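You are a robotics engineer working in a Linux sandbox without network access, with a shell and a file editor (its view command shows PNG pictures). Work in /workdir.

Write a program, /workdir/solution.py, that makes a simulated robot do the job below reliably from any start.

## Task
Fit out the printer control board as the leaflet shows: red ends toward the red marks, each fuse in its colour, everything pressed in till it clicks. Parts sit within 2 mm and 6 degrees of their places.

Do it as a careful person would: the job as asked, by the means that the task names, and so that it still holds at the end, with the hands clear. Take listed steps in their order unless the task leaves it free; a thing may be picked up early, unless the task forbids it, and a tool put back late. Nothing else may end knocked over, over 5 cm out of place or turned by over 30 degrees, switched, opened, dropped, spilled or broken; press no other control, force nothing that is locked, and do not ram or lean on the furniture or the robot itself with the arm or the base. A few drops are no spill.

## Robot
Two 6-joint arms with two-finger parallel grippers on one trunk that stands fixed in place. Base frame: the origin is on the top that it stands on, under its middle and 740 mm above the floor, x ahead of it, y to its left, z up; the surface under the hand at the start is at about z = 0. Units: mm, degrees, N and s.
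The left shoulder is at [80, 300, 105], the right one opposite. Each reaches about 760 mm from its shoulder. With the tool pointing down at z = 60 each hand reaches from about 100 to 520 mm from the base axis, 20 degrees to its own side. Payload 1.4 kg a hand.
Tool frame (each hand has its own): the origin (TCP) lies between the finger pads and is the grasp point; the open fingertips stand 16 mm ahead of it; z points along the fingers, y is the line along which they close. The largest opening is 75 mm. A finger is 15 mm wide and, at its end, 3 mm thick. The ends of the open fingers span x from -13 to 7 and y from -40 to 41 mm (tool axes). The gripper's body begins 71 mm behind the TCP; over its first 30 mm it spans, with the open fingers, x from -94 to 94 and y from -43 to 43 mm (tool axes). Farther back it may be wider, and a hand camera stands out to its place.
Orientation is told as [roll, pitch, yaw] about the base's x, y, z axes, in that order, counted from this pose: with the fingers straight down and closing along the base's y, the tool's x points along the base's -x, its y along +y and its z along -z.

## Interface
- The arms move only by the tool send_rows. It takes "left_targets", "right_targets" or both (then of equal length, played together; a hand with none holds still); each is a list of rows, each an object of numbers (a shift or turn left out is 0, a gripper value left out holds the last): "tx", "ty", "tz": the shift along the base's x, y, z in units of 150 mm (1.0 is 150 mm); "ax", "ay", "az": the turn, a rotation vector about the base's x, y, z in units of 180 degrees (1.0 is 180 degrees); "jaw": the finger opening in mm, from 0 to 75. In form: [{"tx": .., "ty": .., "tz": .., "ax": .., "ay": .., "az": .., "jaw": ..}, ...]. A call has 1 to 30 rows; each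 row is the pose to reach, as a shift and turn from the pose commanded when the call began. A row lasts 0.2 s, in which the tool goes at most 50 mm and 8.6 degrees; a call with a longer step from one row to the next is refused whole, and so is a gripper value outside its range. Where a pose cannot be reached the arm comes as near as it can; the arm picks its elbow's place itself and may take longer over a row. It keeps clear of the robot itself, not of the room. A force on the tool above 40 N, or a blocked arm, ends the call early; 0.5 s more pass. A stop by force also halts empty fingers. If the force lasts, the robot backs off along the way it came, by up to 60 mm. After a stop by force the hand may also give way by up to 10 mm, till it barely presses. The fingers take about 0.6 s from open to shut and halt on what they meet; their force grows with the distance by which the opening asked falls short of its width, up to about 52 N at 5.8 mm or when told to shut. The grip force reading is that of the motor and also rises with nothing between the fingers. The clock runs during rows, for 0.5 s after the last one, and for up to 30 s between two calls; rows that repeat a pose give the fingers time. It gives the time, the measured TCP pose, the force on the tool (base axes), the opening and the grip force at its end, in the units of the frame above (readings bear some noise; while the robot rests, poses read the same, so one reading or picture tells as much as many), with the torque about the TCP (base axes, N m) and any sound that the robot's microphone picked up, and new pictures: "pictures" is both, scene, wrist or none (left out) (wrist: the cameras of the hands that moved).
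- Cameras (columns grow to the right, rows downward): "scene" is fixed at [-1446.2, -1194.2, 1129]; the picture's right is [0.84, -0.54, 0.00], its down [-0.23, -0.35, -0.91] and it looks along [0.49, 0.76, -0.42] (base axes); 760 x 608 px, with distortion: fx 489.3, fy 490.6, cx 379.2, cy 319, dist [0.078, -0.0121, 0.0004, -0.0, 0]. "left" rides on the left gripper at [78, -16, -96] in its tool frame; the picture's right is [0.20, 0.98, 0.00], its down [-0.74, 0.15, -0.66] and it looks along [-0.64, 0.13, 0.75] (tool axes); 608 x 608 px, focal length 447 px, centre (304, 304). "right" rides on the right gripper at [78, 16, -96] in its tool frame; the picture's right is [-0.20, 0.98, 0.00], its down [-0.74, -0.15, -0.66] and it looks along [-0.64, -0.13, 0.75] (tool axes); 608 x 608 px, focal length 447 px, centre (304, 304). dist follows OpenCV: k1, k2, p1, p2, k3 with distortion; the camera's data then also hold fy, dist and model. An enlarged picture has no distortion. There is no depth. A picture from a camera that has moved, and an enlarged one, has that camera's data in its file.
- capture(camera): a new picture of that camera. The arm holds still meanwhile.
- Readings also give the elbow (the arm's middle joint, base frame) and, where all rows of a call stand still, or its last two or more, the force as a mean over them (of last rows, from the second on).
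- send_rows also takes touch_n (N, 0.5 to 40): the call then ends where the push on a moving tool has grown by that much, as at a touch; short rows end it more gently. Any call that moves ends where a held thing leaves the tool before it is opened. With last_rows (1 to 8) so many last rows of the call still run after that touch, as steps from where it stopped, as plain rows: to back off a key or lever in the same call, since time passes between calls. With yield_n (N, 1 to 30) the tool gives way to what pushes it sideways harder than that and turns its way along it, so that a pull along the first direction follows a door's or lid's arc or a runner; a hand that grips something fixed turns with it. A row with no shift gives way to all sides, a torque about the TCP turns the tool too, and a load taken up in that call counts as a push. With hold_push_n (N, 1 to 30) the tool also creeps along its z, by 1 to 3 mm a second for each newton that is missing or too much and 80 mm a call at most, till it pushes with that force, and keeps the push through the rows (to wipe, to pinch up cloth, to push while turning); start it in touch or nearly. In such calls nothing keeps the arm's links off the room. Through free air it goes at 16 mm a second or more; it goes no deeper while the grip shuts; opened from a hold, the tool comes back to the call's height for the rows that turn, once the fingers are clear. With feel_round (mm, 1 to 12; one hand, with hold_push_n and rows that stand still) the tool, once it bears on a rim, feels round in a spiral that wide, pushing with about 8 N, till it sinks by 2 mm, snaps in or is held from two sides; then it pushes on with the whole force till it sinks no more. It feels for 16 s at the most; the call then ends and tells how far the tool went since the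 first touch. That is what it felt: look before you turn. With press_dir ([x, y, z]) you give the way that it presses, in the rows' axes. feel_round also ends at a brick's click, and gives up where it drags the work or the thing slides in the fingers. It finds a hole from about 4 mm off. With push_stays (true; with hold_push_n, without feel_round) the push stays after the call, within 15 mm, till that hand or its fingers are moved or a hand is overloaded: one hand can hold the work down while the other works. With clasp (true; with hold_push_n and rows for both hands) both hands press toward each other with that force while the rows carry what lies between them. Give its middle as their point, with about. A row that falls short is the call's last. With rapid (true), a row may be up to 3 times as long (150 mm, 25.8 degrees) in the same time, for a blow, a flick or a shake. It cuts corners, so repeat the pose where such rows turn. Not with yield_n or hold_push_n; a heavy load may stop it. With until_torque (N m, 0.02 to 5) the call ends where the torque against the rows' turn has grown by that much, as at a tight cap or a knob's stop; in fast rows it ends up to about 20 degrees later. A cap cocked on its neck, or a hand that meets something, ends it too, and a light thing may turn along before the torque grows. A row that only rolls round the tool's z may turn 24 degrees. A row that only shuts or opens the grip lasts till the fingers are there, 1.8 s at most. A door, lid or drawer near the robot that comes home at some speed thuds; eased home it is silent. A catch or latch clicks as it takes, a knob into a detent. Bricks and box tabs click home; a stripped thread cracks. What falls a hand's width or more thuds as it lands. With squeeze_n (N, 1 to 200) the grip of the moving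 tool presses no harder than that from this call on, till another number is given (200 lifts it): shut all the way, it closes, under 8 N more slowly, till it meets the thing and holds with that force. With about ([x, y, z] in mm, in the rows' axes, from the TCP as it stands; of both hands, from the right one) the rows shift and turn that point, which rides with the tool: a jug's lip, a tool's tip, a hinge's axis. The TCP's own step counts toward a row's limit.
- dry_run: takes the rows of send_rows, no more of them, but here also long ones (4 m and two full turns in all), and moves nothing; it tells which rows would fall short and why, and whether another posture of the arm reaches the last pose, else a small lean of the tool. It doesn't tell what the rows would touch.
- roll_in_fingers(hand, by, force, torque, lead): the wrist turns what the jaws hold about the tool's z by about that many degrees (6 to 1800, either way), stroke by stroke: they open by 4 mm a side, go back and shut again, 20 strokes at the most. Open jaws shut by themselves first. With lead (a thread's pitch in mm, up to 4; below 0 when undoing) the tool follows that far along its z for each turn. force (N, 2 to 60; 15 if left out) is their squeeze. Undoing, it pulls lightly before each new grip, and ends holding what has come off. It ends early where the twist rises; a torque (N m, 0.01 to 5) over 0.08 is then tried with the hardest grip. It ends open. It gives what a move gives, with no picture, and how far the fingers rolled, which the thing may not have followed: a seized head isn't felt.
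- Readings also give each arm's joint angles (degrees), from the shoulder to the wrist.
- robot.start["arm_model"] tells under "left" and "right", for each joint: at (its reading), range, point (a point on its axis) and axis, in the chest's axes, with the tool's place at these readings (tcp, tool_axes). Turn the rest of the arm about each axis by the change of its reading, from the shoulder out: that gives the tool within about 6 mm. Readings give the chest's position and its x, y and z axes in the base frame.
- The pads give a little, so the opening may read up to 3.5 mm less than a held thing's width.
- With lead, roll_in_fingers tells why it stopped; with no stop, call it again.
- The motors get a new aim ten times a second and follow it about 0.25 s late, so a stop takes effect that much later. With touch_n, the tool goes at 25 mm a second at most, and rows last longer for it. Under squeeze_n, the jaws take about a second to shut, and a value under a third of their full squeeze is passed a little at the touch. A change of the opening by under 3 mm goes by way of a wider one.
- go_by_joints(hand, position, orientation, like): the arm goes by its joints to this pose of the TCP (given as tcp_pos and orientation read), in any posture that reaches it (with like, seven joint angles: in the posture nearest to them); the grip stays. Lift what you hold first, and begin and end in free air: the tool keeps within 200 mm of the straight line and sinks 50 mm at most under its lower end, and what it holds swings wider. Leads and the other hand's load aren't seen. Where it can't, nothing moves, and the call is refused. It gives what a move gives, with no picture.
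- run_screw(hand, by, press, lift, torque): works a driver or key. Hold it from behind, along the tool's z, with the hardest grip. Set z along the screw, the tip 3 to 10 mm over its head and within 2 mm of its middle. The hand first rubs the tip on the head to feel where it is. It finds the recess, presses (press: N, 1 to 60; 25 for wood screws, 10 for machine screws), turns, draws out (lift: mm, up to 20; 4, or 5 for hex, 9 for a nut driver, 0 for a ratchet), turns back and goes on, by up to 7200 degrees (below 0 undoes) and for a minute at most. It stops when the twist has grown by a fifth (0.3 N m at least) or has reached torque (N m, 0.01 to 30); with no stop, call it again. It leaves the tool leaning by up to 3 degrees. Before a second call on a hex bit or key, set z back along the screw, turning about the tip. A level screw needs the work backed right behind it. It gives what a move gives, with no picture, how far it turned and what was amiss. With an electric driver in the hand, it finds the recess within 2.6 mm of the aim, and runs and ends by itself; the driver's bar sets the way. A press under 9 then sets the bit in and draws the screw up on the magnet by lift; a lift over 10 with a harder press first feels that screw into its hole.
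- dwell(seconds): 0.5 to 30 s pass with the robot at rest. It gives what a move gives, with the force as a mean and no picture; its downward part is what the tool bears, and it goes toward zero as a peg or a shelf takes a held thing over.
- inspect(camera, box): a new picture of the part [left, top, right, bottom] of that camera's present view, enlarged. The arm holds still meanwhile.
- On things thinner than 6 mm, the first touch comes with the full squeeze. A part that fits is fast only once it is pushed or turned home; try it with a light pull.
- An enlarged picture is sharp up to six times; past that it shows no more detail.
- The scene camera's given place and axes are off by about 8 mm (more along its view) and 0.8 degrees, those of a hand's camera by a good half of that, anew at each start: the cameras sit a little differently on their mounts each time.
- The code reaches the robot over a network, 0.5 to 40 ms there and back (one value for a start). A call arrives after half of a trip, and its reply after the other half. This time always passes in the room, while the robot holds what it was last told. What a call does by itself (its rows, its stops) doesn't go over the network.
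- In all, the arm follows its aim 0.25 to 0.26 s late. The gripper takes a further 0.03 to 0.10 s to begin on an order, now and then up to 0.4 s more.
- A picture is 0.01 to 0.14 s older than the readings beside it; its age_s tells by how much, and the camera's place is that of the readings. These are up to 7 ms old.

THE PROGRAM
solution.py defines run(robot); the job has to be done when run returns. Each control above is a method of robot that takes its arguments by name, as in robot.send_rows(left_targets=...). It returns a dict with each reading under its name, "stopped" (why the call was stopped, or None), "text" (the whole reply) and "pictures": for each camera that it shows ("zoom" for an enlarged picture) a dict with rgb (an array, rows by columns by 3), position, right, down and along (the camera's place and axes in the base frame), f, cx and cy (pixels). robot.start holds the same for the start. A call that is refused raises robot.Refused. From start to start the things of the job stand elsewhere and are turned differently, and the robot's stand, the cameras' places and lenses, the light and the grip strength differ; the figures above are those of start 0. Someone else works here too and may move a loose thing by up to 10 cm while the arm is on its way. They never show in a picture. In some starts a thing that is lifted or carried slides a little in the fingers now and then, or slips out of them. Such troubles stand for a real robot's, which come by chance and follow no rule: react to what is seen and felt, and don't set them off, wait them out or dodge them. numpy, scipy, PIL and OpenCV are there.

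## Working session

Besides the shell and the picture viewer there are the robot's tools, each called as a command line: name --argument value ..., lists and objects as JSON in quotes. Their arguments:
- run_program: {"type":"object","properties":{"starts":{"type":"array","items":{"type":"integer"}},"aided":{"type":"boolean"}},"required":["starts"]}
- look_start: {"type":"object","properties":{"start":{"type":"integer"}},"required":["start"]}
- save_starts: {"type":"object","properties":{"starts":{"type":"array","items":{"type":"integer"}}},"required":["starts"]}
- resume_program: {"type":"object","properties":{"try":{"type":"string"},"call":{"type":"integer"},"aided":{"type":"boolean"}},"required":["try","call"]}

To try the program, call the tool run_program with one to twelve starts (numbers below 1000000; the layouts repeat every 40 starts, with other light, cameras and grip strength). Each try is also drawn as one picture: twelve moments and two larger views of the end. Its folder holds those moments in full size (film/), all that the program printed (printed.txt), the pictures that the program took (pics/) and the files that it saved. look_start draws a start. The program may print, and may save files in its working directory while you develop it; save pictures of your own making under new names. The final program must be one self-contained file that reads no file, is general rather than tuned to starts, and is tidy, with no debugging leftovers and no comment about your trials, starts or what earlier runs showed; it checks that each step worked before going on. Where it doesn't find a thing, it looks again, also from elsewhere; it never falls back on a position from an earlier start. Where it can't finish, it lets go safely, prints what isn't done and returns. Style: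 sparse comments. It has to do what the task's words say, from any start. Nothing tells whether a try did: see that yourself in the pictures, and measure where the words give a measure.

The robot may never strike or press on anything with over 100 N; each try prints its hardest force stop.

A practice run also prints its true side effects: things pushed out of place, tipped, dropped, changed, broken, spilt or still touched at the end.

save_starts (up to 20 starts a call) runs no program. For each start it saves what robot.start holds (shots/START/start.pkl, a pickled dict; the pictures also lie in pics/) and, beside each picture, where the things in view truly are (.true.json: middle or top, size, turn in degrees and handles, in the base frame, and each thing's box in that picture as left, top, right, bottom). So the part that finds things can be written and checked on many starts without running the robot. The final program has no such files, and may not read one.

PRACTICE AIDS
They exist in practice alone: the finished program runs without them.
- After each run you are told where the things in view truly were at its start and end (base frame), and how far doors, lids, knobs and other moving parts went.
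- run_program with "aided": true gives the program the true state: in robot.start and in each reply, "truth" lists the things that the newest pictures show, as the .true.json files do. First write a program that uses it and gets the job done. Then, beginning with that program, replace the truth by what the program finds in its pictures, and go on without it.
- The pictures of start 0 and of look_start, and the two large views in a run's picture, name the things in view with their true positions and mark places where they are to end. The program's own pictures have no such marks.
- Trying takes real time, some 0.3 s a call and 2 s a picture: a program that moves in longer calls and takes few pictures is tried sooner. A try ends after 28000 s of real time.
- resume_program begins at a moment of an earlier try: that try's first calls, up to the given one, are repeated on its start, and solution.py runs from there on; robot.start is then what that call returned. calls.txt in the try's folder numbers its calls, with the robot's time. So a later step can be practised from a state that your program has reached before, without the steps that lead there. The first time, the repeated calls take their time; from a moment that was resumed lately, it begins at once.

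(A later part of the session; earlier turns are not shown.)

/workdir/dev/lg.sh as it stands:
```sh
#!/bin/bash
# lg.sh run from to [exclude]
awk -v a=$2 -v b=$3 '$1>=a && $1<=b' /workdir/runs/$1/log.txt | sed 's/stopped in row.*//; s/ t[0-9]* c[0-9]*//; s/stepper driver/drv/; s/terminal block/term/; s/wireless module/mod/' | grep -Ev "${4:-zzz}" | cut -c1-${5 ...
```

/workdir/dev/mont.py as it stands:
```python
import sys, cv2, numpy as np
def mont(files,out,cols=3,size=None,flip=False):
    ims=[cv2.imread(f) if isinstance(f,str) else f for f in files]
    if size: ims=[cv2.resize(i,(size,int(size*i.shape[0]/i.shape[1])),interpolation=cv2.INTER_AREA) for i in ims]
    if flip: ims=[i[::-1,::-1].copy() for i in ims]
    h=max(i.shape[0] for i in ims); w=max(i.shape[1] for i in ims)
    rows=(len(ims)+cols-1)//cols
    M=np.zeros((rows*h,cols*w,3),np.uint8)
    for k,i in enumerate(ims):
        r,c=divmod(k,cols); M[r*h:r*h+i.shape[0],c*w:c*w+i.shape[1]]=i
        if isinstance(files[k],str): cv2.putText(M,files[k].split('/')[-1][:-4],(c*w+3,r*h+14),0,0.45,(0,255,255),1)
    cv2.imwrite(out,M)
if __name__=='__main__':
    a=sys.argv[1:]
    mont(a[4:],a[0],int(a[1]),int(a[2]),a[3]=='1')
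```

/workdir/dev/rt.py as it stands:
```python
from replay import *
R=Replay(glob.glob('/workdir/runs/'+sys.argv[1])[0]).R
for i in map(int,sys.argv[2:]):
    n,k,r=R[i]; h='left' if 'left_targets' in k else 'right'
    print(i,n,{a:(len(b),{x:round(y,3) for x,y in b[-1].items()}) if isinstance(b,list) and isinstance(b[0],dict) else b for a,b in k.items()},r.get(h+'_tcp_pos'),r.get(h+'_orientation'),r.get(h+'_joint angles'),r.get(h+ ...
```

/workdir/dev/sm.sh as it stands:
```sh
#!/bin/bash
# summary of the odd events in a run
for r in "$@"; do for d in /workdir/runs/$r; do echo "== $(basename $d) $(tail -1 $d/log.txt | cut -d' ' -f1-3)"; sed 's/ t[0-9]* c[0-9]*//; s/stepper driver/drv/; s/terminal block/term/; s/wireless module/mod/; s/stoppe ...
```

run_program --starts '[92,103,95,94,86,93,83,104]'

```text
start 92: the program ran to its end; ended at 908 s after 602 calls; force stops 1, the hardest at 48 N; side effects: none; picture: runs/040_start92/film.png
truly, at the start (base frame, mm): control board middle [241.0, -19.0, 25.0], turned -24.0 degrees; stepper driver middle [292.0, 386.0, 17.0], turned 139.0 degrees; stepper driver middle [364.0, 197.0, 17.0], turned -117.0 degrees; stepper driver middle [299.0, 117.0, 11.0], turned 163.0 degrees; stepper driver middle [502.0, 344.0, 11.0], turned 49.0 degrees; stepper driver middle [326.0, 347.0, 17.0], turned -64.0 degrees; red fuse middle [348.0, -236.0, 8.0], turned -21.0 degrees; blue fuse middle [426.0, -280.0, 2.0], turned 59.0 degrees; terminal block middle [225.0, -311.0, 18.0], turned 41.0 degrees; terminal block middle [106.0, -478.0, 12.0], turned 95.0 degrees; wireless module middle [339.0, -280.0, 13.0], turned 42.0 degrees; fan bridge middle [380.0, -383.0, 25.0], turned -25.0 degrees;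 fuse tray middle [298.0, -285.0, 7.0], turned -90.0 degrees; driver tray middle [278.0, 306.0, 7.0], turned -94.0 degrees; control board leaflet middle [527.0, -27.0, 133.0], turned -91.0 degrees; label feeder middle [269.0, -710.0, 38.0], turned -90.0 degrees
truly, at the end (base frame, mm): control board middle [241.0, -19.0, 25.0], turned -25.0 degrees; stepper driver middle [250.0, 1.0, 53.0], turned -25.0 degrees; stepper driver middle [280.0, -13.0, 53.0], turned -25.0 degrees; stepper driver middle [220.0, 15.0, 53.0], turned -24.0 degrees; stepper driver middle [310.0, -26.0, 53.0], turned -25.0 degrees; red fuse middle [159.0, -11.0, 51.0], turned 156.0 degrees; blue fuse middle [188.0, -24.0, 51.0], turned 156.0 degrees; terminal block middle [221.0, -43.0, 52.0], turned 156.0 degrees; terminal block middle [257.0, -59.0, 52.0], turned 156.0 degrees; wireless module middle [298.0, -73.0, 48.0], turned -25.0 degrees; fan bridge middle [250.0, 1.0, 62.0], turned 155.0 degrees; driver tray middle [278.0, 306.0, 7.0], turned -94.0 degrees; fuse tray middle [298.0, -285.0, 7.0], turned -90.0 degrees; shipping label middle [236.0, -710.0, 75.0], turned -90.0 degrees; label feeder middle [269.0, -710.0, 38.0], turned -90.0 degrees; cable clip packet middle [98.0, -675.0, 13.0], turned -86.0 degrees
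All parts are fitted.

start 103: the program ran to its end; ended at 725 s after 518 calls; force stops 0; side effects: none; picture: runs/040_start103/film.png
truly, at the start (base frame, mm): control board middle [318.0, 60.0, 25.0], turned -90.0 degrees; stepper driver middle [498.0, 356.0, 11.0], turned 114.0 degrees; terminal block middle [154.0, 82.0, 12.0], turned -131.0 degrees; terminal block middle [439.0, -60.0, 7.0], turned -20.0 degrees; wireless module middle [507.0, -223.0, 7.0], turned -173.0 degrees; fan bridge middle [271.0, -263.0, 25.0], turned -7.0 degrees; fuse tray middle [331.0, -241.0, 7.0], turned -86.0 degrees; driver tray middle [319.0, 393.0, 7.0], turned -78.0 degrees; control board leaflet middle [630.0, 122.0, 133.0], turned -91.0 degrees; label feeder middle [319.0, -660.0, 38.0], turned -90.0 degrees; shipping label middle [286.0, -660.0, 75.0], turned -90.0 degrees; cable clip packet middle [148.0, -625.0, 13.0], turned -86.0 degrees
truly, at the end (base frame, mm): control board middle [319.0, 60.0, 25.0], turned -90.0 degrees; stepper driver middle [341.0, 93.0, 53.0], turned -90.0 degrees; stepper driver middle [340.0, -6.0, 53.0], turned -90.0 degrees; stepper driver middle [341.0, 60.0, 53.0], turned -90.0 degrees; stepper driver middle [340.0, 27.0, 53.0], turned -90.0 degrees; terminal block middle [289.0, 68.0, 52.0], turned -90.0 degrees; terminal block middle [288.0, 29.0, 52.0], turned -90.0 degrees; wireless module middle [292.0, -14.0, 48.0], turned -90.0 degrees; fan bridge middle [341.0, 60.0, 62.0], turned 90.0 degrees; driver tray middle [319.0, 393.0, 7.0], turned -78.0 degrees; fuse tray middle [331.0, -241.0, 7.0], turned -86.0 degrees; shipping label middle [286.0, -660.0, 75.0], turned -90.0 degrees; cable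 clip packet middle [148.0, -625.0, 13.0], turned -86.0 degrees; label feeder middle [319.0, -660.0, 38.0], turned -90.0 degrees; printed pulley middle [48.0, -630.0, 13.0], turned -90.0 degrees; printed house middle [148.0, -720.0, 20.0], turned -96.0 degrees
All parts are fitted.

start 95: the program ran to its end; ended at 771 s after 563 calls; force stops 0; side effects: none; picture: runs/040_start95/film.png
truly, at the start (base frame, mm): control board middle [318.0, 160.0, 25.0], turned -90.0 degrees; red fuse middle [409.0, 182.0, 2.0], turned 117.0 degrees; wireless module middle [350.0, -218.0, 13.0], turned -38.0 degrees; fan bridge middle [448.0, 25.0, 25.0], turned 69.0 degrees; driver tray middle [347.0, 449.0, 7.0], turned -93.0 degrees; fuse tray middle [348.0, -135.0, 7.0], turned -90.0 degrees; control board leaflet middle [619.0, 198.0, 133.0], turned -90.0 degrees; label feeder middle [319.0, -560.0, 38.0], turned -90.0 degrees; shipping label middle [286.0, -560.0, 75.0], turned -90.0 degrees; cable clip packet middle [148.0, -525.0, 13.0], turned -86.0 degrees; printed house middle [148.0, -620.0, 20.0], turned -96.0 degrees; printed pulley middle [48.0, -530.0, 13.0], turned -90.0 degrees
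truly, at the end (base frame, mm): control board middle [318.0, 160.0, 25.0], turned -90.0 degrees; stepper driver middle [340.0, 94.0, 53.0], turned -90.0 degrees; stepper driver middle [340.0, 127.0, 53.0], turned -90.0 degrees; blue fuse middle [291.0, 206.0, 51.0], turned -90.0 degrees; terminal block middle [288.0, 129.0, 52.0], turned 90.0 degrees; terminal block middle [288.0, 168.0, 52.0], turned 91.0 degrees; wireless module middle [292.0, 86.0, 48.0], turned -90.0 degrees; fan bridge middle [340.0, 160.0, 62.0], turned -90.0 degrees; shipping label middle [286.0, -560.0, 75.0], turned -90.0 degrees; cable clip packet middle [148.0, -525.0, 13.0], turned -86.0 degrees; driver tray middle [347.0, 449.0, 7.0], turned -93.0 degrees; label feeder middle [319.0, -560.0, 38.0], turned -90.0 degrees; printed pulley middle [48.0, -530.0, 13.0], turned -90.0 degrees; printed house middle [148.0, -620.0, 20.0], turned -96.0 degrees; printed cube middle [48.0, -620.0, 18.0], turned -82.0 degrees; fuse tray middle [348.0, -135.0, 7.0], turned -90.0 degrees
truly, parts that move: white carton left top flap turns from 90 (shut) to 0 (open) degrees: 0 at the start, 0 to 0 on the way, 0 at the end; white carton left wall turns from 90 (shut) to 0 (open) degrees: 2 at the start, 2 to 2 on the way, 2 at the end; white carton left bottom flap turns from 90 (shut) to 0 (open) degrees: 0 at the start, 0 to 0 on the way, 0 at the end; white carton front top flap turns from 90 (shut) to 0 (open) degrees: 0 at the start, 0 to 0 on the way, 0 at the end
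All parts are fitted.

start 94: the program ran to its end; ended at 829 s after 599 calls; force stops 0; side effects: none; picture: runs/040_start94/film.png
truly, at the start (base frame, mm): control board middle [282.0, 35.0, 25.0], turned 4.0 degrees; stepper driver middle [566.0, 245.0, 11.0], turned 111.0 degrees; stepper driver middle [398.0, 149.0, 11.0], turned -107.0 degrees; stepper driver middle [418.0, 197.0, 7.0], turned 103.0 degrees; terminal block middle [368.0, -60.0, 12.0], turned 172.0 degrees; wireless module middle [281.0, -415.0, 13.0], turned -1.0 degrees; fan bridge middle [446.0, -301.0, 25.0], turned -20.0 degrees; fuse tray middle [298.0, -285.0, 7.0], turned -90.0 degrees; driver tray middle [292.0, 302.0, 7.0], turned -89.0 degrees; control board leaflet middle [572.0, -9.0, 133.0], turned -88.0 degrees; label feeder middle [269.0, -710.0, 38.0], turned -90.0 degrees; shipping label middle [236.0, -710.0, 75.0], turned -90.0 degrees
truly, at the end (base frame, mm): control board middle [282.0, 35.0, 25.0], turned 4.0 degrees; stepper driver middle [215.0, 53.0, 53.0], turned 3.0 degrees; stepper driver middle [314.0, 59.0, 53.0], turned 3.0 degrees; stepper driver middle [248.0, 55.0, 53.0], turned 3.0 degrees; stepper driver middle [346.0, 61.0, 53.0], turned 4.0 degrees; blue fuse middle [238.0, 5.0, 51.0], turned -176.0 degrees; terminal block middle [276.0, 5.0, 52.0], turned -176.0 degrees; terminal block middle [315.0, 7.0, 52.0], turned -176.0 degrees; wireless module middle [358.0, 14.0, 48.0], turned 4.0 degrees; fan bridge middle [281.0, 57.0, 62.0], turned 4.0 degrees; driver tray middle [292.0, 302.0, 7.0], turned -89.0 degrees; fuse tray middle [296.0, -284.0, 7.0], turned -91.0 degrees; shipping label middle [236.0, -710.0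, 75.0], turned -90.0 degrees; label feeder middle [269.0, -710.0, 38.0], turned -90.0 degrees; cable clip packet middle [98.0, -675.0, 13.0], turned -86.0 degrees; printed pulley middle [-2.0, -680.0, 13.0], turned -90.0 degrees
truly, parts that move: white carton left top flap turns from 90 (shut) to 0 (open) degrees: 0 at the start, 0 to 0 on the way, 0 at the end; white carton left wall turns from 90 (shut) to 0 (open) degrees: 2 at the start, 2 to 2 on the way, 2 at the end
All parts are fitted.

start 86: the program crashed; ended at 510 s after 357 calls; force stops 0; side effects: none; picture: runs/040_start86/film.png
truly, at the start (base frame, mm): control board middle [239.0, 141.0, 25.0], turned -174.0 degrees; stepper driver middle [554.0, 564.0, 11.0], turned 36.0 degrees; blue fuse middle [359.0, -266.0, 8.0], turned -150.0 degrees; terminal block middle [261.0, -11.0, 18.0], turned 0.0 degrees; terminal block middle [111.0, -123.0, 12.0], turned -121.0 degrees; wireless module middle [378.0, -346.0, 7.0], turned -140.0 degrees; fan bridge middle [447.0, 144.0, 22.0], turned 87.0 degrees; driver tray middle [348.0, 455.0, 7.0], turned -90.0 degrees; fuse tray middle [348.0, -135.0, 7.0], turned -90.0 degrees; control board leaflet middle [629.0, 179.0, 133.0], turned -92.0 degrees; label feeder middle [319.0, -560.0, 38.0], turned -90.0 degrees; shipping label middle [286.0, -560.0, 75.0], turned -90.0 degrees; cable clip packet middle [148.0, -525.0, 13.0], turned -86.0 degrees; printed house middle [148.0, -620.0, 20.0], turned -96.0 degrees; printed pulley middle [48.0, -530.0, 13.0], turned -90.0 degrees
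truly, at the end (base frame, mm): control board middle [239.0, 141.0, 25.0], turned -174.0 degrees; stepper driver middle [209.0, 115.0, 53.0], turned -174.0 degrees; stepper driver middle [242.0, 119.0, 53.0], turned -174.0 degrees; stepper driver middle [274.0, 122.0, 53.0], turned -174.0 degrees; stepper driver middle [176.0, 112.0, 53.0], turned -174.0 degrees; red fuse middle [175.0, 5.0, 2.0], turned -30.0 degrees; blue fuse middle [282.0, 173.0, 51.0], turned -175.0 degrees; terminal block middle [261.0, -11.0, 18.0], turned 0.0 degrees; terminal block middle [111.0, -123.0, 12.0], turned -121.0 degrees; wireless module middle [378.0, -346.0, 7.0], turned -140.0 degrees; fan bridge middle [447.0, 144.0, 22.0], turned 87.0 degrees; fuse tray middle [348.0, -135.0, 7.0], turned -90.0 degrees; driver tray middle [348.0, 455.0, 7.0], turned -90.0 degrees
truly, parts that move: white carton left top flap turns from 90 (shut) to 0 (open) degrees: 0 at the start, 0 to 0 on the way, 0 at the end; white carton left wall turns from 90 (shut) to 0 (open) degrees: 2 at the start, 2 to 2 on the way, 2 at the end; white carton left bottom flap turns from 90 (shut) to 0 (open) degrees: 0 at the start, 0 to 0 on the way, 0 at the end
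Traceback (most recent call last):
  File "solution.py", line 2032, in run
    if not (job.fit_out(kind) or go_on(job)):  #dbg
            ~~~~~~~~~~~^^^^^^
  File "solution.py", line 2001, in fit_out
    self.pick(kind)
    ~~~~~~~~~^^^^^^
  File "solution.py", line 1749, in pick
    best = np.isfinite(start.min()) and Routes(world, self.arms, kind, world.solids(thing)).best(start)
                                        ~~~~~~~~~~~~~~~~~~~~~~~~~~~~~~~~~~~~~~~~~~~~~~~~~~~~~~~~^^^^^^^
  File "solution.py", line 1410, in best
    widen()
    ~~~~~^^
  File "solution.py", line 1390, in by_table
    places, costs = self.stations
                    ^^^^^^^^^^^^^
  File "solution.py", line 1387, in stations
    return places, np.concatenate(costs, 1) + (places[:, 2, 2] < 0.9)[:, None]
                   ~~~~~~~~~~~~~~^^^^^^^^^^
ValueError: need at least one array to concatenate

start 93: the program ran to its end; ended at 1147 s after 704 calls; force stops 0; side effects: none; picture: runs/040_start93/film.png
truly, at the start (base frame, mm): control board middle [238.0, -6.0, 25.0], turned -33.0 degrees; stepper driver middle [169.0, 173.0, 11.0], turned -22.0 degrees; stepper driver middle [548.0, 354.0, 11.0], turned 145.0 degrees; stepper driver middle [372.0, 318.0, 17.0], turned -173.0 degrees; stepper driver middle [293.0, 389.0, 17.0], turned -108.0 degrees; stepper driver middle [340.0, 392.0, 17.0], turned 2.0 degrees; red fuse middle [226.0, -235.0, 2.0], turned -154.0 degrees; blue fuse middle [461.0, -101.0, 2.0], turned -179.0 degrees; terminal block middle [396.0, -82.0, 12.0], turned -34.0 degrees; terminal block middle [257.0, -289.0, 18.0], turned 100.0 degrees; wireless module middle [504.0, -227.0, 7.0], turned 114.0 degrees; fan bridge middle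 [367.0, -375.0, 25.0], turned -91.0 degrees; driver tray middle [356.0, 286.0, 7.0], turned -95.0 degrees; fuse tray middle [348.0, -285.0, 7.0], turned -90.0 degrees; control board leaflet middle [611.0, 57.0, 133.0], turned -91.0 degrees; label feeder middle [319.0, -710.0, 38.0], turned -90.0 degrees
truly, at the end (base frame, mm): control board middle [238.0, -6.0, 25.0], turned -33.0 degrees; stepper driver middle [278.0, -5.0, 53.0], turned -34.0 degrees; stepper driver middle [306.0, -23.0, 53.0], turned -34.0 degrees; red fuse middle [158.0, 15.0, 52.0], turned -33.0 degrees; blue fuse middle [185.0, -3.0, 51.0], turned 145.0 degrees; terminal block middle [215.0, -26.0, 52.0], turned -33.0 degrees; terminal block middle [248.0, -48.0, 52.0], turned -33.0 degrees; wireless module middle [286.0, -68.0, 48.0], turned -33.0 degrees; fan bridge middle [250.0, 13.0, 62.0], turned -33.0 degrees; driver tray middle [356.0, 286.0, 7.0], turned -95.0 degrees; fuse tray middle [348.0, -285.0, 7.0], turned -90.0 degrees; shipping label middle [286.0, -710.0, 75.0], turned -90.0 degrees; cable clip packet middle [148.0, -675.0, 13.0], turned -86.0 degrees; label feeder middle [319.0, -710.0, 38.0], turned -90.0 degrees; printed pulley middle [48.0, -680.0, 13.0], turned -90.0 degrees; green wiping cloth middle [106.0, 732.0, 23.0], its own corners [[67.0, 837.0, 2.0], [71.0, 749.0, 1.0], [171.0, 653.0, 1.0], [78.0, 778.0, 24.0]], 18% lying open
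All parts are fitted.

start 83: the program ran to its end; ended at 850 s after 588 calls; force stops 0; side effects: none; picture: runs/040_start83/film.png
truly, at the start (base frame, mm): control board middle [244.0, -56.0, 25.0], turned -35.0 degrees; stepper driver middle [424.0, 357.0, 17.0], turned 97.0 degrees; stepper driver middle [345.0, 354.0, 17.0], turned -91.0 degrees; red fuse middle [394.0, -247.0, 8.0], turned -2.0 degrees; terminal block middle [399.0, -112.0, 12.0], turned 109.0 degrees; terminal block middle [402.0, -168.0, 12.0], turned -139.0 degrees; fan bridge middle [389.0, -478.0, 25.0], turned -114.0 degrees; driver tray middle [364.0, 225.0, 7.0], turned -91.0 degrees; fuse tray middle [365.0, -376.0, 7.0], turned -95.0 degrees; control board leaflet middle [616.0, -22.0, 133.0], turned -91.0 degrees; cloth tray middle [388.0, 675.0, 13.0], turned -90.0 degrees
truly, at the end (base frame, mm): control board middle [244.0, -56.0, 25.0], turned -35.0 degrees; stepper driver middle [203.0, 0.0, 53.0], turned -36.0 degrees; stepper driver middle [311.0, -76.0, 53.0], turned -35.0 degrees; stepper driver middle [230.0, -19.0, 53.0], turned -36.0 degrees; stepper driver middle [257.0, -38.0, 53.0], turned -36.0 degrees; stepper driver middle [284.0, -57.0, 53.0], turned -35.0 degrees; red fuse middle [164.0, -34.0, 51.0], turned -35.0 degrees; blue fuse middle [191.0, -52.0, 51.0], turned 144.0 degrees; terminal block middle [220.0, -76.0, 52.0], turned 145.0 degrees; terminal block middle [252.0, -98.0, 52.0], turned 145.0 degrees; wireless module middle [290.0, -120.0, 49.0], turned -35.0 degrees; fan bridge middle [257.0, -38.0, 62.0], turned -35.0 degrees; fuse tray middle [366.0, -372.0, 7.0], turned -95.0 degrees; driver tray middle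 [364.0, 225.0, 7.0], turned -91.0 degrees; green wiping cloth middle [106.0, 682.0, 23.0], its own corners [[67.0, 787.0, 2.0], [71.0, 699.0, 1.0], [171.0, 603.0, 1.0], [78.0, 728.0, 24.0]], 18% lying open; cable clip packet middle [148.0, -725.0, 13.0], turned -86.0 degrees
truly, parts that move: white carton left bottom flap turns from 90 (shut) to 0 (open) degrees: 0 at the start, 0 to 0 on the way, 0 at the end; white carton front bottom flap turns from 90 (shut) to 0 (open) degrees: 0 at the start, 0 to 0 on the way, 0 at the end; white carton left wall turns from 90 (shut) to 0 (open) degrees: 2 at the start, 2 to 2 on the way, 2 at the end
All parts are fitted.

start 104: the program ran to its end; ended at 943 s after 639 calls; force stops 0; side effects: none; picture: runs/040_start104/film.png
truly, at the start (base frame, mm): control board middle [214.0, 120.0, 25.0], turned 172.0 degrees; stepper driver middle [368.0, 159.0, 11.0], turned 150.0 degrees; stepper driver middle [245.0, 13.0, 11.0], turned 47.0 degrees; stepper driver middle [393.0, 357.0, 17.0], turned -28.0 degrees; blue fuse middle [466.0, -209.0, 10.0], turned -175.0 degrees; terminal block middle [196.0, -119.0, 12.0], turned 133.0 degrees; wireless module middle [324.0, -309.0, 13.0], turned 73.0 degrees; fan bridge middle [375.0, -95.0, 25.0], turned 107.0 degrees; fuse tray middle [348.0, -235.0, 7.0], turned -90.0 degrees; driver tray middle [339.0, 388.0, 7.0], turned -90.0 degrees; control board leaflet middle [612.0, 124.0, 133.0], turned -91.0 degrees; label feeder middle [319.0, -660.0, 38.0], turned -90.0 degrees; shipping label middle [286.0, -660.0, 75.0], turned -90.0 degrees; cable clip packet middle [148.0, -625.0, 13.0], turned -86.0 degrees
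truly, at the end (base frame, mm): control board middle [212.0, 118.0, 25.0], turned 174.0 degrees; stepper driver middle [209.0, 97.0, 53.0], turned 174.0 degrees; stepper driver middle [177.0, 100.0, 53.0], turned 174.0 degrees; stepper driver middle [144.0, 104.0, 53.0], turned 174.0 degrees; red fuse middle [292.0, 137.0, 51.0], turned 173.0 degrees; blue fuse middle [260.0, 140.0, 51.0], turned -6.0 degrees; terminal block middle [184.0, 152.0, 52.0], turned 174.0 degrees; terminal block middle [223.0, 147.0, 52.0], turned 174.0 degrees; wireless module middle [141.0, 152.0, 49.0], turned 174.0 degrees; fan bridge middle [209.0, 97.0, 62.0], turned -6.0 degrees; driver tray middle [339.0, 388.0, 7.0], turned -90.0 degrees; shipping label middle [286.0, -660.0, 75.0], turned -90.0 degrees; fuse tray middle [348.0, -235.0, 7.0], turned -90.0 degrees; cable clip packet middle [148.0, -625.0, 13.0], turned -86.0 degrees; label feeder middle [319.0, -660.0, 38.0], turned -90.0 degrees; printed pulley middle [48.0, -630.0, 13.0], turned -90.0 degrees
truly, parts that move: white carton left wall turns from 90 (shut) to 0 (open) degrees: 2 at the start, 2 to 2 on the way, 2 at the end
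All parts are fitted.
```

```bash
cd /workdir/dev && N=14 ./sm.sh '040_*'; ./lg.sh 040_start86 325 999 'tray|board|follow' 130
```

```text
== 040_start103 517 t720 c90
261 DRAG blue fuse [ 412.8 -134.5 8.2] right [ 0. 0. -1.] 0.00 [-24. 0. 0.]
271 dragged [-19.4 1.4 2.4] 0.20 [1.3 1. 1.8]
== 040_start104 638 t938 c94
253 DRAG blue fuse [ 456.5 -223.9 9.6] right [-0.2 0.2 -1. ] 15.00 [ 12. -20.8 0. ]
265 dragged [ 10.4 -21.7 -1.7] 15.00 [5.5 0.7 0.1]
300 SETBACK the other hand didn't get the blue fuse 
320 SETBACK the other hand didn't get the blue fuse 
342 SETBACK the other hand didn't get the blue fuse 
361 SETBACK the other hand didn't get the blue fuse 
585 SETBACK the board is no longer where it was 
== 040_start83 587 t844 c122
271 SETBACK the drv is no longer as it was 
388 SETBACK the fingers missed the red fuse 
399 DRAG red fuse [ 388.5 -239.2 8.7] right [ 0. 0. -1.] 0.00 [ -4.2 -23.6 0. ]
407 dragged [ -4.1 -21. 2.2] 0.00 [-0.8 1.3 1.6]
== 040_start86 357 t510 c76
273 DRAG blue fuse [ 356.1 -272.9 8.4] right [ 0. 0. -1.] 0.00 [ 4.2 23.6 0. ]
283 dragged [ 2.1 25.1 3.6] 0.00 [-3.2 -1.3 1. ]
== 040_start92 601 t902 c110
292 DRAG blue fuse [ 421.9 -283.5 2.5] right [ 0. 0. -1.] 0.00 [ 8.7 -49.2 0. ]
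304 dragged [ 7.3 -49.5 -0.2] 0.10 [-4.4 2.9 2.8]
350 way (0 2 1) (0 49.70)
351 ! (row 15: the arm would meet the other arm; short by 17.0 mm and 9.0 degrees) 
351 SETBACK the arm was stopped on its way 
358 way (0 6 1) (0 45.84)
359 ! () r: passed its limit at 48 N 
359 SETBACK the arm was stopped on its way (None r: passed its limit at 48 N 
== 040_start93 703 t1141 c99
336 DRAG red fuse [ 221.6 -234.4 2.5] right [-0. -0.2 -1. ] 0.00 [-22.6 8.2 0. ]
347 dragged [-23.7 6.1 3.2] 0.00 [2.4 2.4 3.7]
447 SETBACK the red fuse doesn't go in 
508 SETBACK the red fuse doesn't go in 
575 SETBACK the term is no longer as it was 
692 ! () r:it sank and bears again, or is held from two sides; the commanded pose is now the measured one
== 040_start94 598 t825 c112
379 DRAG blue fuse [ 216.8 -132.6 2.9] left [ 0. 0. -1.] 0.00 [ 4.2 23.6 0. ]
390 dragged [ 5.6 22.8 2.2] 0.10 [ 2.4 -5. 4.7]
== 040_start95 562 t766 c97
361 way (0 9 1) (3.64 3.64)
453 SETBACK the seat is out of reach with this grip 
328 aim [-0.1 -0.6 0.4 -0. -0.2 -0.2]
329 pushed  [0.1 0.2 2.2] [-1.6 1.6 -2.4]
330 ! (heard: snap) 
330 felt click [ 0. 0.5 -0.7] [-1.7 1.4 2.1]
331 home [ 0.2 0.7 -1.2] [-0.3 -1.7 11. ]
333 let go 10.20 [ 1.8 -2.7 0.2]
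336 confirm [-0.1 0.4 -0.2 -0.3 0.1 -0.6] 0.65
336 PICK red fuse [ 262.7 -189.8 8.6] right 181 19.10 0.90 [ 0.1 0. -1. ]
344 down [ 1. -0.4 -2.2] 
345 grasp red fuse 17.90 19.10 [ 0.5 -0.1 -2.4 -0. 0. -0.1]
348 hold red fuse 17.90 [ 0.3 -0.2 0.2 -0. -0.7 -0.4] 0.93
348 STEP put right 13.34 [171.8 4.8 2.5]
350 hold red fuse 17.90 [ 0.5 0.1 -0.9 0.2 1.2 0.1] 0.79
352 put -2.69 
355 PICK red fuse [178.8 1.3 -0.2] right 164 19.10 0.68 [-0.2 0.1 -1. ]
```

```bash
cd /workdir/dev && ./lg.sh 040_start92 335 385 'tray|board|follow' 150; echo; ./lg.sh 040_start104 275 385 'tray|board' 130
```

```text
335 PICK blue fuse [278.6 78. 1.3] left 164 19.10 0.19 [-0.2 -0.1 -1. ]
338 PICK blue fuse [271. 78.6 0.9] left 164 19.10 0.95 [-0.1 -0.1 -1. ]
345 down [ 0.8 -1.2 -0.6] 
346 grasp blue fuse 18.00 19.10 [-0. -0.7 -0.7 -0.1 0.8 -0.4]
349 hold blue fuse 18.00 [ 1. 0.2 0.3 -0.2 -0.6 -0.3] 0.77
349 STEP pass left 7.01 1
350 way (0 2 1) (0 49.70)
351 ! (row 15: the arm would meet the other arm; short by 17.0 mm and 9.0 degrees) 
351 SETBACK the arm was stopped on its way (None None)
356 hold blue fuse 18.00 [ 0.1 -0.1 0.1 0.1 0.7 0.2] 0.82
356 STEP pass left 11.43 1
358 way (0 6 1) (0 45.84)
359 ! () 
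359 SETBACK the arm was stopped on its way (None 
366 hold blue fuse 18.00 [ 0.1 0. -0. -0. 0. -0. ] 0.80
366 STEP put left 13.70 [308.2 75.2 2.5]
369 hold blue fuse 18.00 [-0.1 0. -0.1 0. -0.7 -0. ] 0.77
371 put -1.91 
374 PICK blue fuse [300.3 81. 0.6] left 164 19.10 0.36 [ 0.2 -0.1 -1. ]
382 down [ 0.5 0.7 -1.2] 
383 grasp blue fuse 17.80 19.10 [ 0.3 0.9 -1.2 -0.1 0.4 -0.1]

276 recognise [ 466.7 -246.6 10. ] (blue fuse 0.81)
276 identified [ 466.5 -242.7 9.6] (blue fuse [ 0. -1. 0.] -178.25 0.81)
276 PICK blue fuse [ 466.5 -242.7 9.6] right 203 5.00 1.06 [-0. 0.2 -1. ]
278 follow blue fuse [-2.1 3.5 3.1 -1.1 0.3 0.3] 0.81 0.57
280 follow blue fuse [ 0.2 3.8 -0.9 0.4 0.1 -0.1] 0.87 0.57
283 follow blue fuse [-0.3 0.5 -0. 0.1 0. -0.1] 0.89 0.59
283 down [-0.2 0. -0.1] None
284 grasp blue fuse 2.70 5.00 [ 0. 0.2 0.2 0. -0.3 0.1]
288 hold blue fuse 2.70 [ 0.3 -0.1 -0. -0.3 0.8 -0. ] 0.81
288 STEP pass right 8.43 8
291 hold blue fuse 2.70 [-0.2 0. 0.2 0.1 -1.1 -0.1] 0.81
292 follow blue fuse [-0.1 4.4 0.6 -0.6 0.1 -0.7] 0.79 0.72
294 follow blue fuse [ 1. 1.1 5.1 0.2 -0.7 0.1] 0.90 0.60
297 grasp blue fuse 10.10 5.00 [-0. -0.3 1. 0.2 -0.2 0.1]
300 SETBACK the other hand didn't get the blue fuse (None None)
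305 hold blue fuse 2.60 [-0. 0. -0. 0.1 -0.4 0.1] 0.84
305 STEP pass right 12.39 9
309 hold blue fuse 2.60 [ 0.1 0. -0. -0. 0.2 0. ] 0.81
310 follow blue fuse [ 8.1 1.3 5.3 -1. 0.1 1.1] 0.91 0.65
312 follow blue fuse [ 0.9 0.7 -0.5 -0.1 -0.1 0.2] 0.90 0.65
317 grasp blue fuse 9.30 5.00 [-0.5 -0.4 0.4 0.1 -0.1 -0.2]
320 SETBACK the other hand didn't get the blue fuse (None None)
325 hold blue fuse 2.80 [ 0. -0. 0. 0.1 -0.2 -0. ] 0.83
325 STEP pass right 15.52 9
329 hold blue fuse 2.80 [-0. -0. 0.1 -0. 0.1 -0. ] 0.81
330 follow blue fuse [ 7.3 3.1 2.5 -0.3 0.2 1.6] 0.93 0.65
332 follow blue fuse [ 0.5 0.6 -0.1 0.3 -0. 0.2] 0.90 0.63
339 grasp blue fuse 8.20 5.00 [ 0.2 -0.4 0.8 0. -0.1 0.3]
342 SETBACK the other hand didn't get the blue fuse (None None)
347 hold blue fuse 2.90 [ 0. -0. 0. 0. -0.1 0. ] 0.83
347 STEP pass right 20.40 9
351 hold blue fuse 2.90 [ 0. 0. 0. -0.1 0.2 0. ] 0.81
352 follow blue fuse [ 8.4 -1.3 6. -0.8 0.1 0.7] 0.90 0.60
354 follow blue fuse [ 0.7 -0.2 0.1 -0.1 -0.1 0.3] 0.93 0.61
358 grasp blue fuse 8.20 5.00 [-1.4 0.1 0. 0. -0.3 -0.1]
361 SETBACK the other hand didn't get the blue fuse (None None)
366 hold blue fuse 2.50 [ 0. -0. 0. 0.1 -0.2 -0. ] 0.83
366 STEP pass right 23.24 27
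370 hold blue fuse 2.50 [ 0.1 0. -0. -0.1 0.3 0. ] 0.83
371 follow blue fuse [ 7.2 -3.6 6.1 -0.6 -0.2 0.6] 0.88 0.65
374 follow blue fuse [-0.8 -0.3 1.2 -0. -0.1 0.4] 0.90 0.65
380 grasp blue fuse 4.10 5.00 [ 0.5 0.4 -0.2 -0. 0.4 0.2]
384 hold blue fuse 4.10 [-1.5 -0.1 -0.2 -0.1 1.5 -0.1] 0.76
384 STEP seat left 0.96 [-46. -27. 41.6]
```

```bash
cd /workdir/dev && ./lg.sh 040_start93 355 545 'tray|follow' 100 | awk '!/ board / || NR<22' | head -120
```

```text
357 candidates (([ 198. -227.] {1}) ([ 151. -645.] {2}))
360 recognise [ 210.1 -221.8 10. ] (red fuse 0.79)
360 identified [ 209.7 -224.5 2.2] (red fuse [-1. -0. 0.1] -157.29 0.79)
360 identified [ 150.5 -645.5 12. ] None
360 PICK red fuse [ 209.7 -224.5 2.2] right 166 19.10 0.60 [-0.2 -0.1 -1. ]
370 down [ 0.7 -0.1 -1.4] 
371 grasp red fuse 17.90 19.10 [ 0.7 0.1 -1.5 -0. 0. 0.1]
374 hold red fuse 17.90 [ 0.5 -0.3 -0.3 -0. 1.5 0.3] 0.85
374 STEP pass right 9.01 9
377 hold red fuse 17.90 [ 0.2 -0. 0.1 -0. -3.1 -0.1] 0.83
389 grasp red fuse 4.40 5.00 [-0.4 0.6 -0.6 -0.3 -0. -0. ]
393 hold red fuse 4.40 [ 0. 0.2 -0.4 0.3 3.1 0.4] 0.58
393 STEP seat left 0.26 [-78. -27. 41.6]
395 hold red fuse 4.40 [ 0.5 -0.1 -0.9 -0.3 2.9 0. ] 0.59
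396 board [ 0.4 1.1 -0.9 -0.8 0.1 -0.5] 0.87
399 hold red fuse 4.40 [ 0.5 -0. -0.6 -0.1 0.3 -0.1] 0.69
399 board [-1.2 0.7 -0.4 -0. 0.1 -0. ] 0.88
402 aim [ 0.2 -0.5 0. -0. 0.2 -0. ]
403 pushed  [ 0.7 -1.9 0.6] [-1.6 2. 0.5]
404 felt  [ 1.6 -1.1 -0.1] [-2.2 0.1 6.7]
407 hold red fuse 4.40 [ 0.3 -0.1 -0.4 -0. 1.5 -0.1] 0.51
410 aim [0.1 0.5 0.2 0.1 0.3 0.1]
411 pushed  [-0.2 0.2 1.8] [-0.7 1.3 0.7]
412 felt  [1.4 1.6 0.4] [-1.6 -1.4 10.2]
415 hold red fuse 4.40 [ 0.5 0.1 -0.7 0.2 0.3 0.2] 0.58
419 aim [ 0.4 0.7 -0.2 0.1 -0.1 -0.4]
420 pushed  [-0.3 -0.6 -0.5] [-1.1 3.2 -1.3]
421 felt  [ 0.8 0.6 -2.2] [ 0.9 -1.8 11.2]
424 hold red fuse 4.40 [ 0. -0.3 0. -0.4 -0.1 -0.4] 0.66
427 aim [ 0.4 -0.1 -0.3 -0.1 0.2 0. ]
428 pushed  [-0.2 -0.8 1.3] [1. 0.2 1.9]
429 felt  [ 1.8 0.4 -0. ] [-3. 0.7 8. ]
432 hold red fuse 4.40 [ 0.1 0.1 -0.2 0.2 -0. 0.2] 0.82
436 aim [ 0.3 0.1 0. 0.1 -0. -0.2]
437 pushed  [ 0.4 -0.1 -0.9] [-1.6 2.3 -0.3]
438 felt  [ 1.2 0.5 -2.2] [-1.9 1.6 8.4]
441 hold red fuse 4.40 [-0.1 -0.2 0.1 -0.2 -0.1 -0.2] 0.76
444 aim [-0.1 0.2 0.1 -0.4 0.2 0.1]
445 pushed  [0.2 0. 1. ] [-1.5 3.1 1.1]
446 felt  [ 0.7 0.6 -0.2] [-1. -1.1 10.3]
447 SETBACK the red fuse doesn't go in (None None)
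454 hold red fuse 4.40 [ 0. -0. -0. 0.3 0. -0.1] 0.80
454 STEP seat left 3.33 [-78. -27. 41.6]
457 hold red fuse 4.40 [-0.2 -0. 0.3 0. -0.2 -0. ] 0.80
461 hold red fuse 4.40 [-0.1 0. 0.2 -0.2 0.1 0.1] 0.79
465 aim [-0.5 0.7 -0.5 0.1 -0.1 -0.3]
466 pushed  [ 0.4 -0.3 0.1] [-1.3 2.6 0.2]
467 felt  [ 2. 0.9 -1.3] [-2.8 1.4 6.8]
470 hold red fuse 4.40 [ 0.1 0.2 -0.2 0.5 -0.2 0.2] 0.62
473 aim [ 0.1 -0.1 0.1 0.4 0. 0. ]
474 pushed  [-1.1 -1. 1.3] [-0.3 0.5 1.4]
475 felt  [0.7 0.2 0.2] [-2.4 1.9 9.9]
478 hold red fuse 4.40 [ 0. -0.1 -0. -0.4 0. -0. ] 0.78
481 aim [-0.4 -0.3 0.3 0.1 0.1 0.1]
482 pushed  [ 0.5 0.1 -0.5] [-0.8 3.5 0.8]
483 felt  [ 0.5 0.9 -1.9] [ 0. -1.1 10.6]
486 hold red fuse 4.40 [-0. 0. 0. 0.4 -0.2 -0. ] 0.77
489 aim [ 0.1 0. -0.5 0. 0.2 0.2]
490 pushed  [ 0.2 -0.3 1.2] [-2. 1.7 0.4]
491 felt  [ 0.8 0.2 -0.2] [-1.5 -2.7 12.1]
494 hold red fuse 4.40 [ 0.1 0. -0.1 -0. -0.1 0. ] 0.62
497 aim [-0.5 0.4 -0.3 -0.2 0.2 0.1]
498 pushed  [ 0.2 -1. -0.5] [-0.4 0.5 1.3]
499 felt  [ 1.6 0.3 -2. ] [-0.7 -2.9 9.1]
502 hold red fuse 4.40 [ 0. -0.1 0. -0.4 0.1 -0.1] 0.79
505 aim [-0. 0.5 0.5 0.1 0.1 0. ]
506 pushed  [ 0.4 -0.2 1.1] [-2.6 2.2 0.6]
507 felt  [1.3 0.6 0.1] [-2.3 1.6 5.8]
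508 SETBACK the red fuse doesn't go in (None None)
515 hold red fuse 4.40 [ 0. -0.1 -0.1 0.1 -0.3 -0.2] 0.79
515 STEP seat left 7.91 [-78. -27. 41.6]
518 hold red fuse 4.40 [-0.2 -0. 0.2 0.2 -0.1 -0. ] 0.80
522 hold red fuse 4.40 [-0.1 0. 0.2 -0.2 0.2 0.1] 0.79
523 aim [-0.4 0.5 -0. 0. 0. 0.3]
524 pushed  [-0.2 -0.4 0.2] [-1.7 2.6 0.6]
525 felt  [ 1. 0.6 -1.3] [-1.9 -2.8 11.5]
528 hold red fuse 4.40 [-0.1 -0. 0.1 -0.1 -0.1 0. ] 0.76
532 aim [ 0.7 -0. 0.2 -0.1 0.3 0.1]
533 pushed  [-0.2 -1.7 1.5] [-0.3 2.7 1.2]
534 ! (heard: snap) 
534 felt click [-3.1 -4.3 -3.9] [-0.1 3.2 5.5]
535 home [-3.2 -4.1 -4.4] [-0.3 3.1 11. ]
537 let go 9.90 [0.2 1.9 0.7]
540 confirm [ 0. -0.2 0.1 0.7 0.3 -0.4] 0.64
540 PICK term [390.7 -73.3 11.7] right 0 13.10 0.00 [ 0. -0. -1.]
```

```bash
cd /workdir/runs/040_start93 && ls o0{39,40,43,52,53,54}*.jpg | tr '\n' ' '; python /workdir/dev/mont.py /tmp/m.jpg 4 400 0 o0393_hold.jpg o0399_hold.jpg o0399_board.jpg o0407_hold.jpg o0432_hold.jpg o0432_board.jpg o0528_board.jpg o0540_confirm.jpg; cd /workdir/dev; OMP_NUM_THREADS=1 python rt.py 040_start93 403 404 412 533 534 | cut -c1-520
```

```text
o0393_hold.jpg o0395_hold.jpg o0396_board.jpg o0399_board.jpg o0399_hold.jpg o0407_board.jpg o0407_hold.jpg o0432_board.jpg o0432_hold.jpg o0522_board.jpg o0522_hold.jpg o0528_board.jpg o0528_hold.jpg o0540_board.jpg o0540_confirm.jpg o0543_follow.jpg o0545_follow.jpg o0548_follow.jpg 403 send_rows {'left_targets': (5, {'tx': 0.002, 'ty': -0.003, 'tz': -0.115, 'ax': 0.001, 'ay': 0.001, 'az': -0.0}), 'touch_n': 10} [153.0, 1.2, 83.1] [2.6, -22.0, -124.5] [70.4, 1.3, 0.0, 112.5, 50.7, 74.0, -51.4] [-1.6, 2.0, 0.5] | head pan, tilt: [-7.1, 64.9] / stopped in row 5 (left hand): the force on the tool changed by as much as was asked; the commanded pose now lies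 on the row's line, as far along as the tool got
404 send_rows {'left_targets': (5, {'tx': 0.0, 'ty': 0.0, 'tz': 0.0, 'ax': 0.0, 'ay': 0.0, 'az': 0.0}), 'hold_push_n': 20, 'press_dir': [0, 0, -1], 'feel_round': 4} [154.2, 2.0, 82.9] [3.5, -24.3, -125.8] [69.2, -0.3, 0.0, 114.6, 48.8, 71.9, -53.2] [-2.2, 0.1, 6.7] | the left tool went since the first touch: [0.3, -0.4, 0.4] / head pan, tilt: [-7.1, 64.9]
412 send_rows {'left_targets': (5, {'tx': 0.0, 'ty': 0.0, 'tz': 0.0, 'ax': 0.0, 'ay': 0.0, 'az': 0.0}), 'hold_push_n': 20, 'press_dir': [0, 0, -1], 'feel_round': 4} [153.4, 2.8, 82.2] [3.8, -22.4, -125.2] [70.3, 0.1, 0.0, 114.1, 49.3, 74.2, -51.8] [-1.6, -1.4, 10.2] | the left tool went since the first touch: [0.3, -0.3, 0.0] / head pan, tilt: [-7.1, 64.9]
533 send_rows {'left_targets': (5, {'tx': -0.002, 'ty': -0.002, 'tz': -0.108, 'ax': 0.0, 'ay': 0.001, 'az': 0.0}), 'touch_n': 10} [150.5, 0.0, 82.6] [2.9, -20.7, -124.2] [71.6, 1.7, 0.0, 112.1, 50.9, 75.6, -50.1] [-0.3, 2.7, 1.2] | head pan, tilt: [-7.1, 64.9] / stopped in row 5 (left hand): the force on the tool changed by as much as was asked; the commanded pose now lies on the row's line, as far along as the tool got
534 send_rows {'left_targets': (5, {'tx': 0.0, 'ty': 0.0, 'tz': 0.0, 'ax': 0.0, 'ay': 0.0, 'az': 0.0}), 'hold_push_n': 20, 'press_dir': [0, 0, -1], 'feel_round': 4} [147.5, -2.7, 77.6] [4.0, -21.8, -124.8] [72.1, 1.0, 0.0, 114.3, 47.9, 75.4, -49.7] [-0.1, 3.2, 5.5] | the left tool went since the first touch: [-2.7, -2.4, -4.4] / head pan, tilt: [-7.1, 64.9] / heard: snap / stopped in row 5 (left hand): it sank and bears again, or is held from two sides; the commanded pose is now the measured onels: cannot access 'o053*.jpg': No such file or directory
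```

View /tmp/m.jpg

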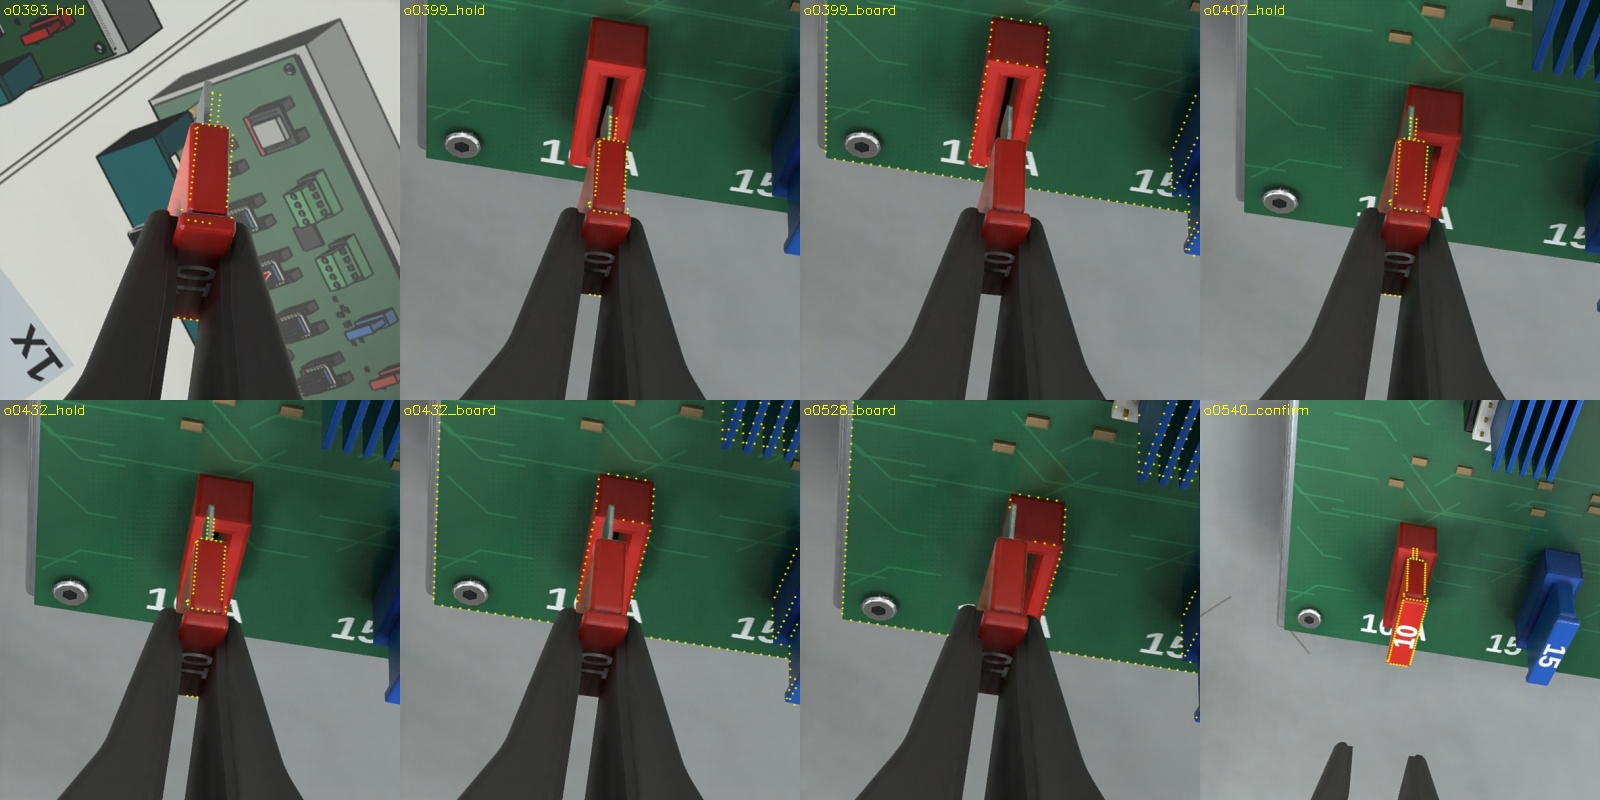

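```bash
cd /workdir/runs/040_start93 && /workdir/dev/lg.sh 040_start93 374 393; A=../040_start104; python /workdir/dev/mont.py /tmp/m.jpg 4 400 0 o0377_hold.jpg $(ls o037[89]_follow.jpg o038*_follow.jpg) o0395_hold.jpg $A/o0309_hold.jpg $A/o0310_follow.jpg $A/o0312_follow.jpg $A/o0384_hold.jpg
```

```text
374 hold red fuse 17.90 [ 0.5 -0.3 -0.3 -0. 1.5 0.3] 0.85
374 STEP pass right 9.01 9
377 hold red fuse 17.90 [ 0.2 -0. 0.1 -0. -3.1 -0.1] 0.83
378 follow red fuse [ 3.9 0.1 2.7 -0.5 -0.9 -0. ] 0.44 0.63
380 follow red fuse [-0. -0.2 -1.2 0.1 -0.1 0.1] 0.61 0.56
389 grasp red fuse 4.40 5.00 [-0.4 0.6 -0.6 -0.3 -0. -0. ]
393 hold red fuse 4.40 [ 0. 0.2 -0.4 0.3 3.1 0.4] 0.58
393 STEP seat left 0.26 [-78. -27. 41.6]
```

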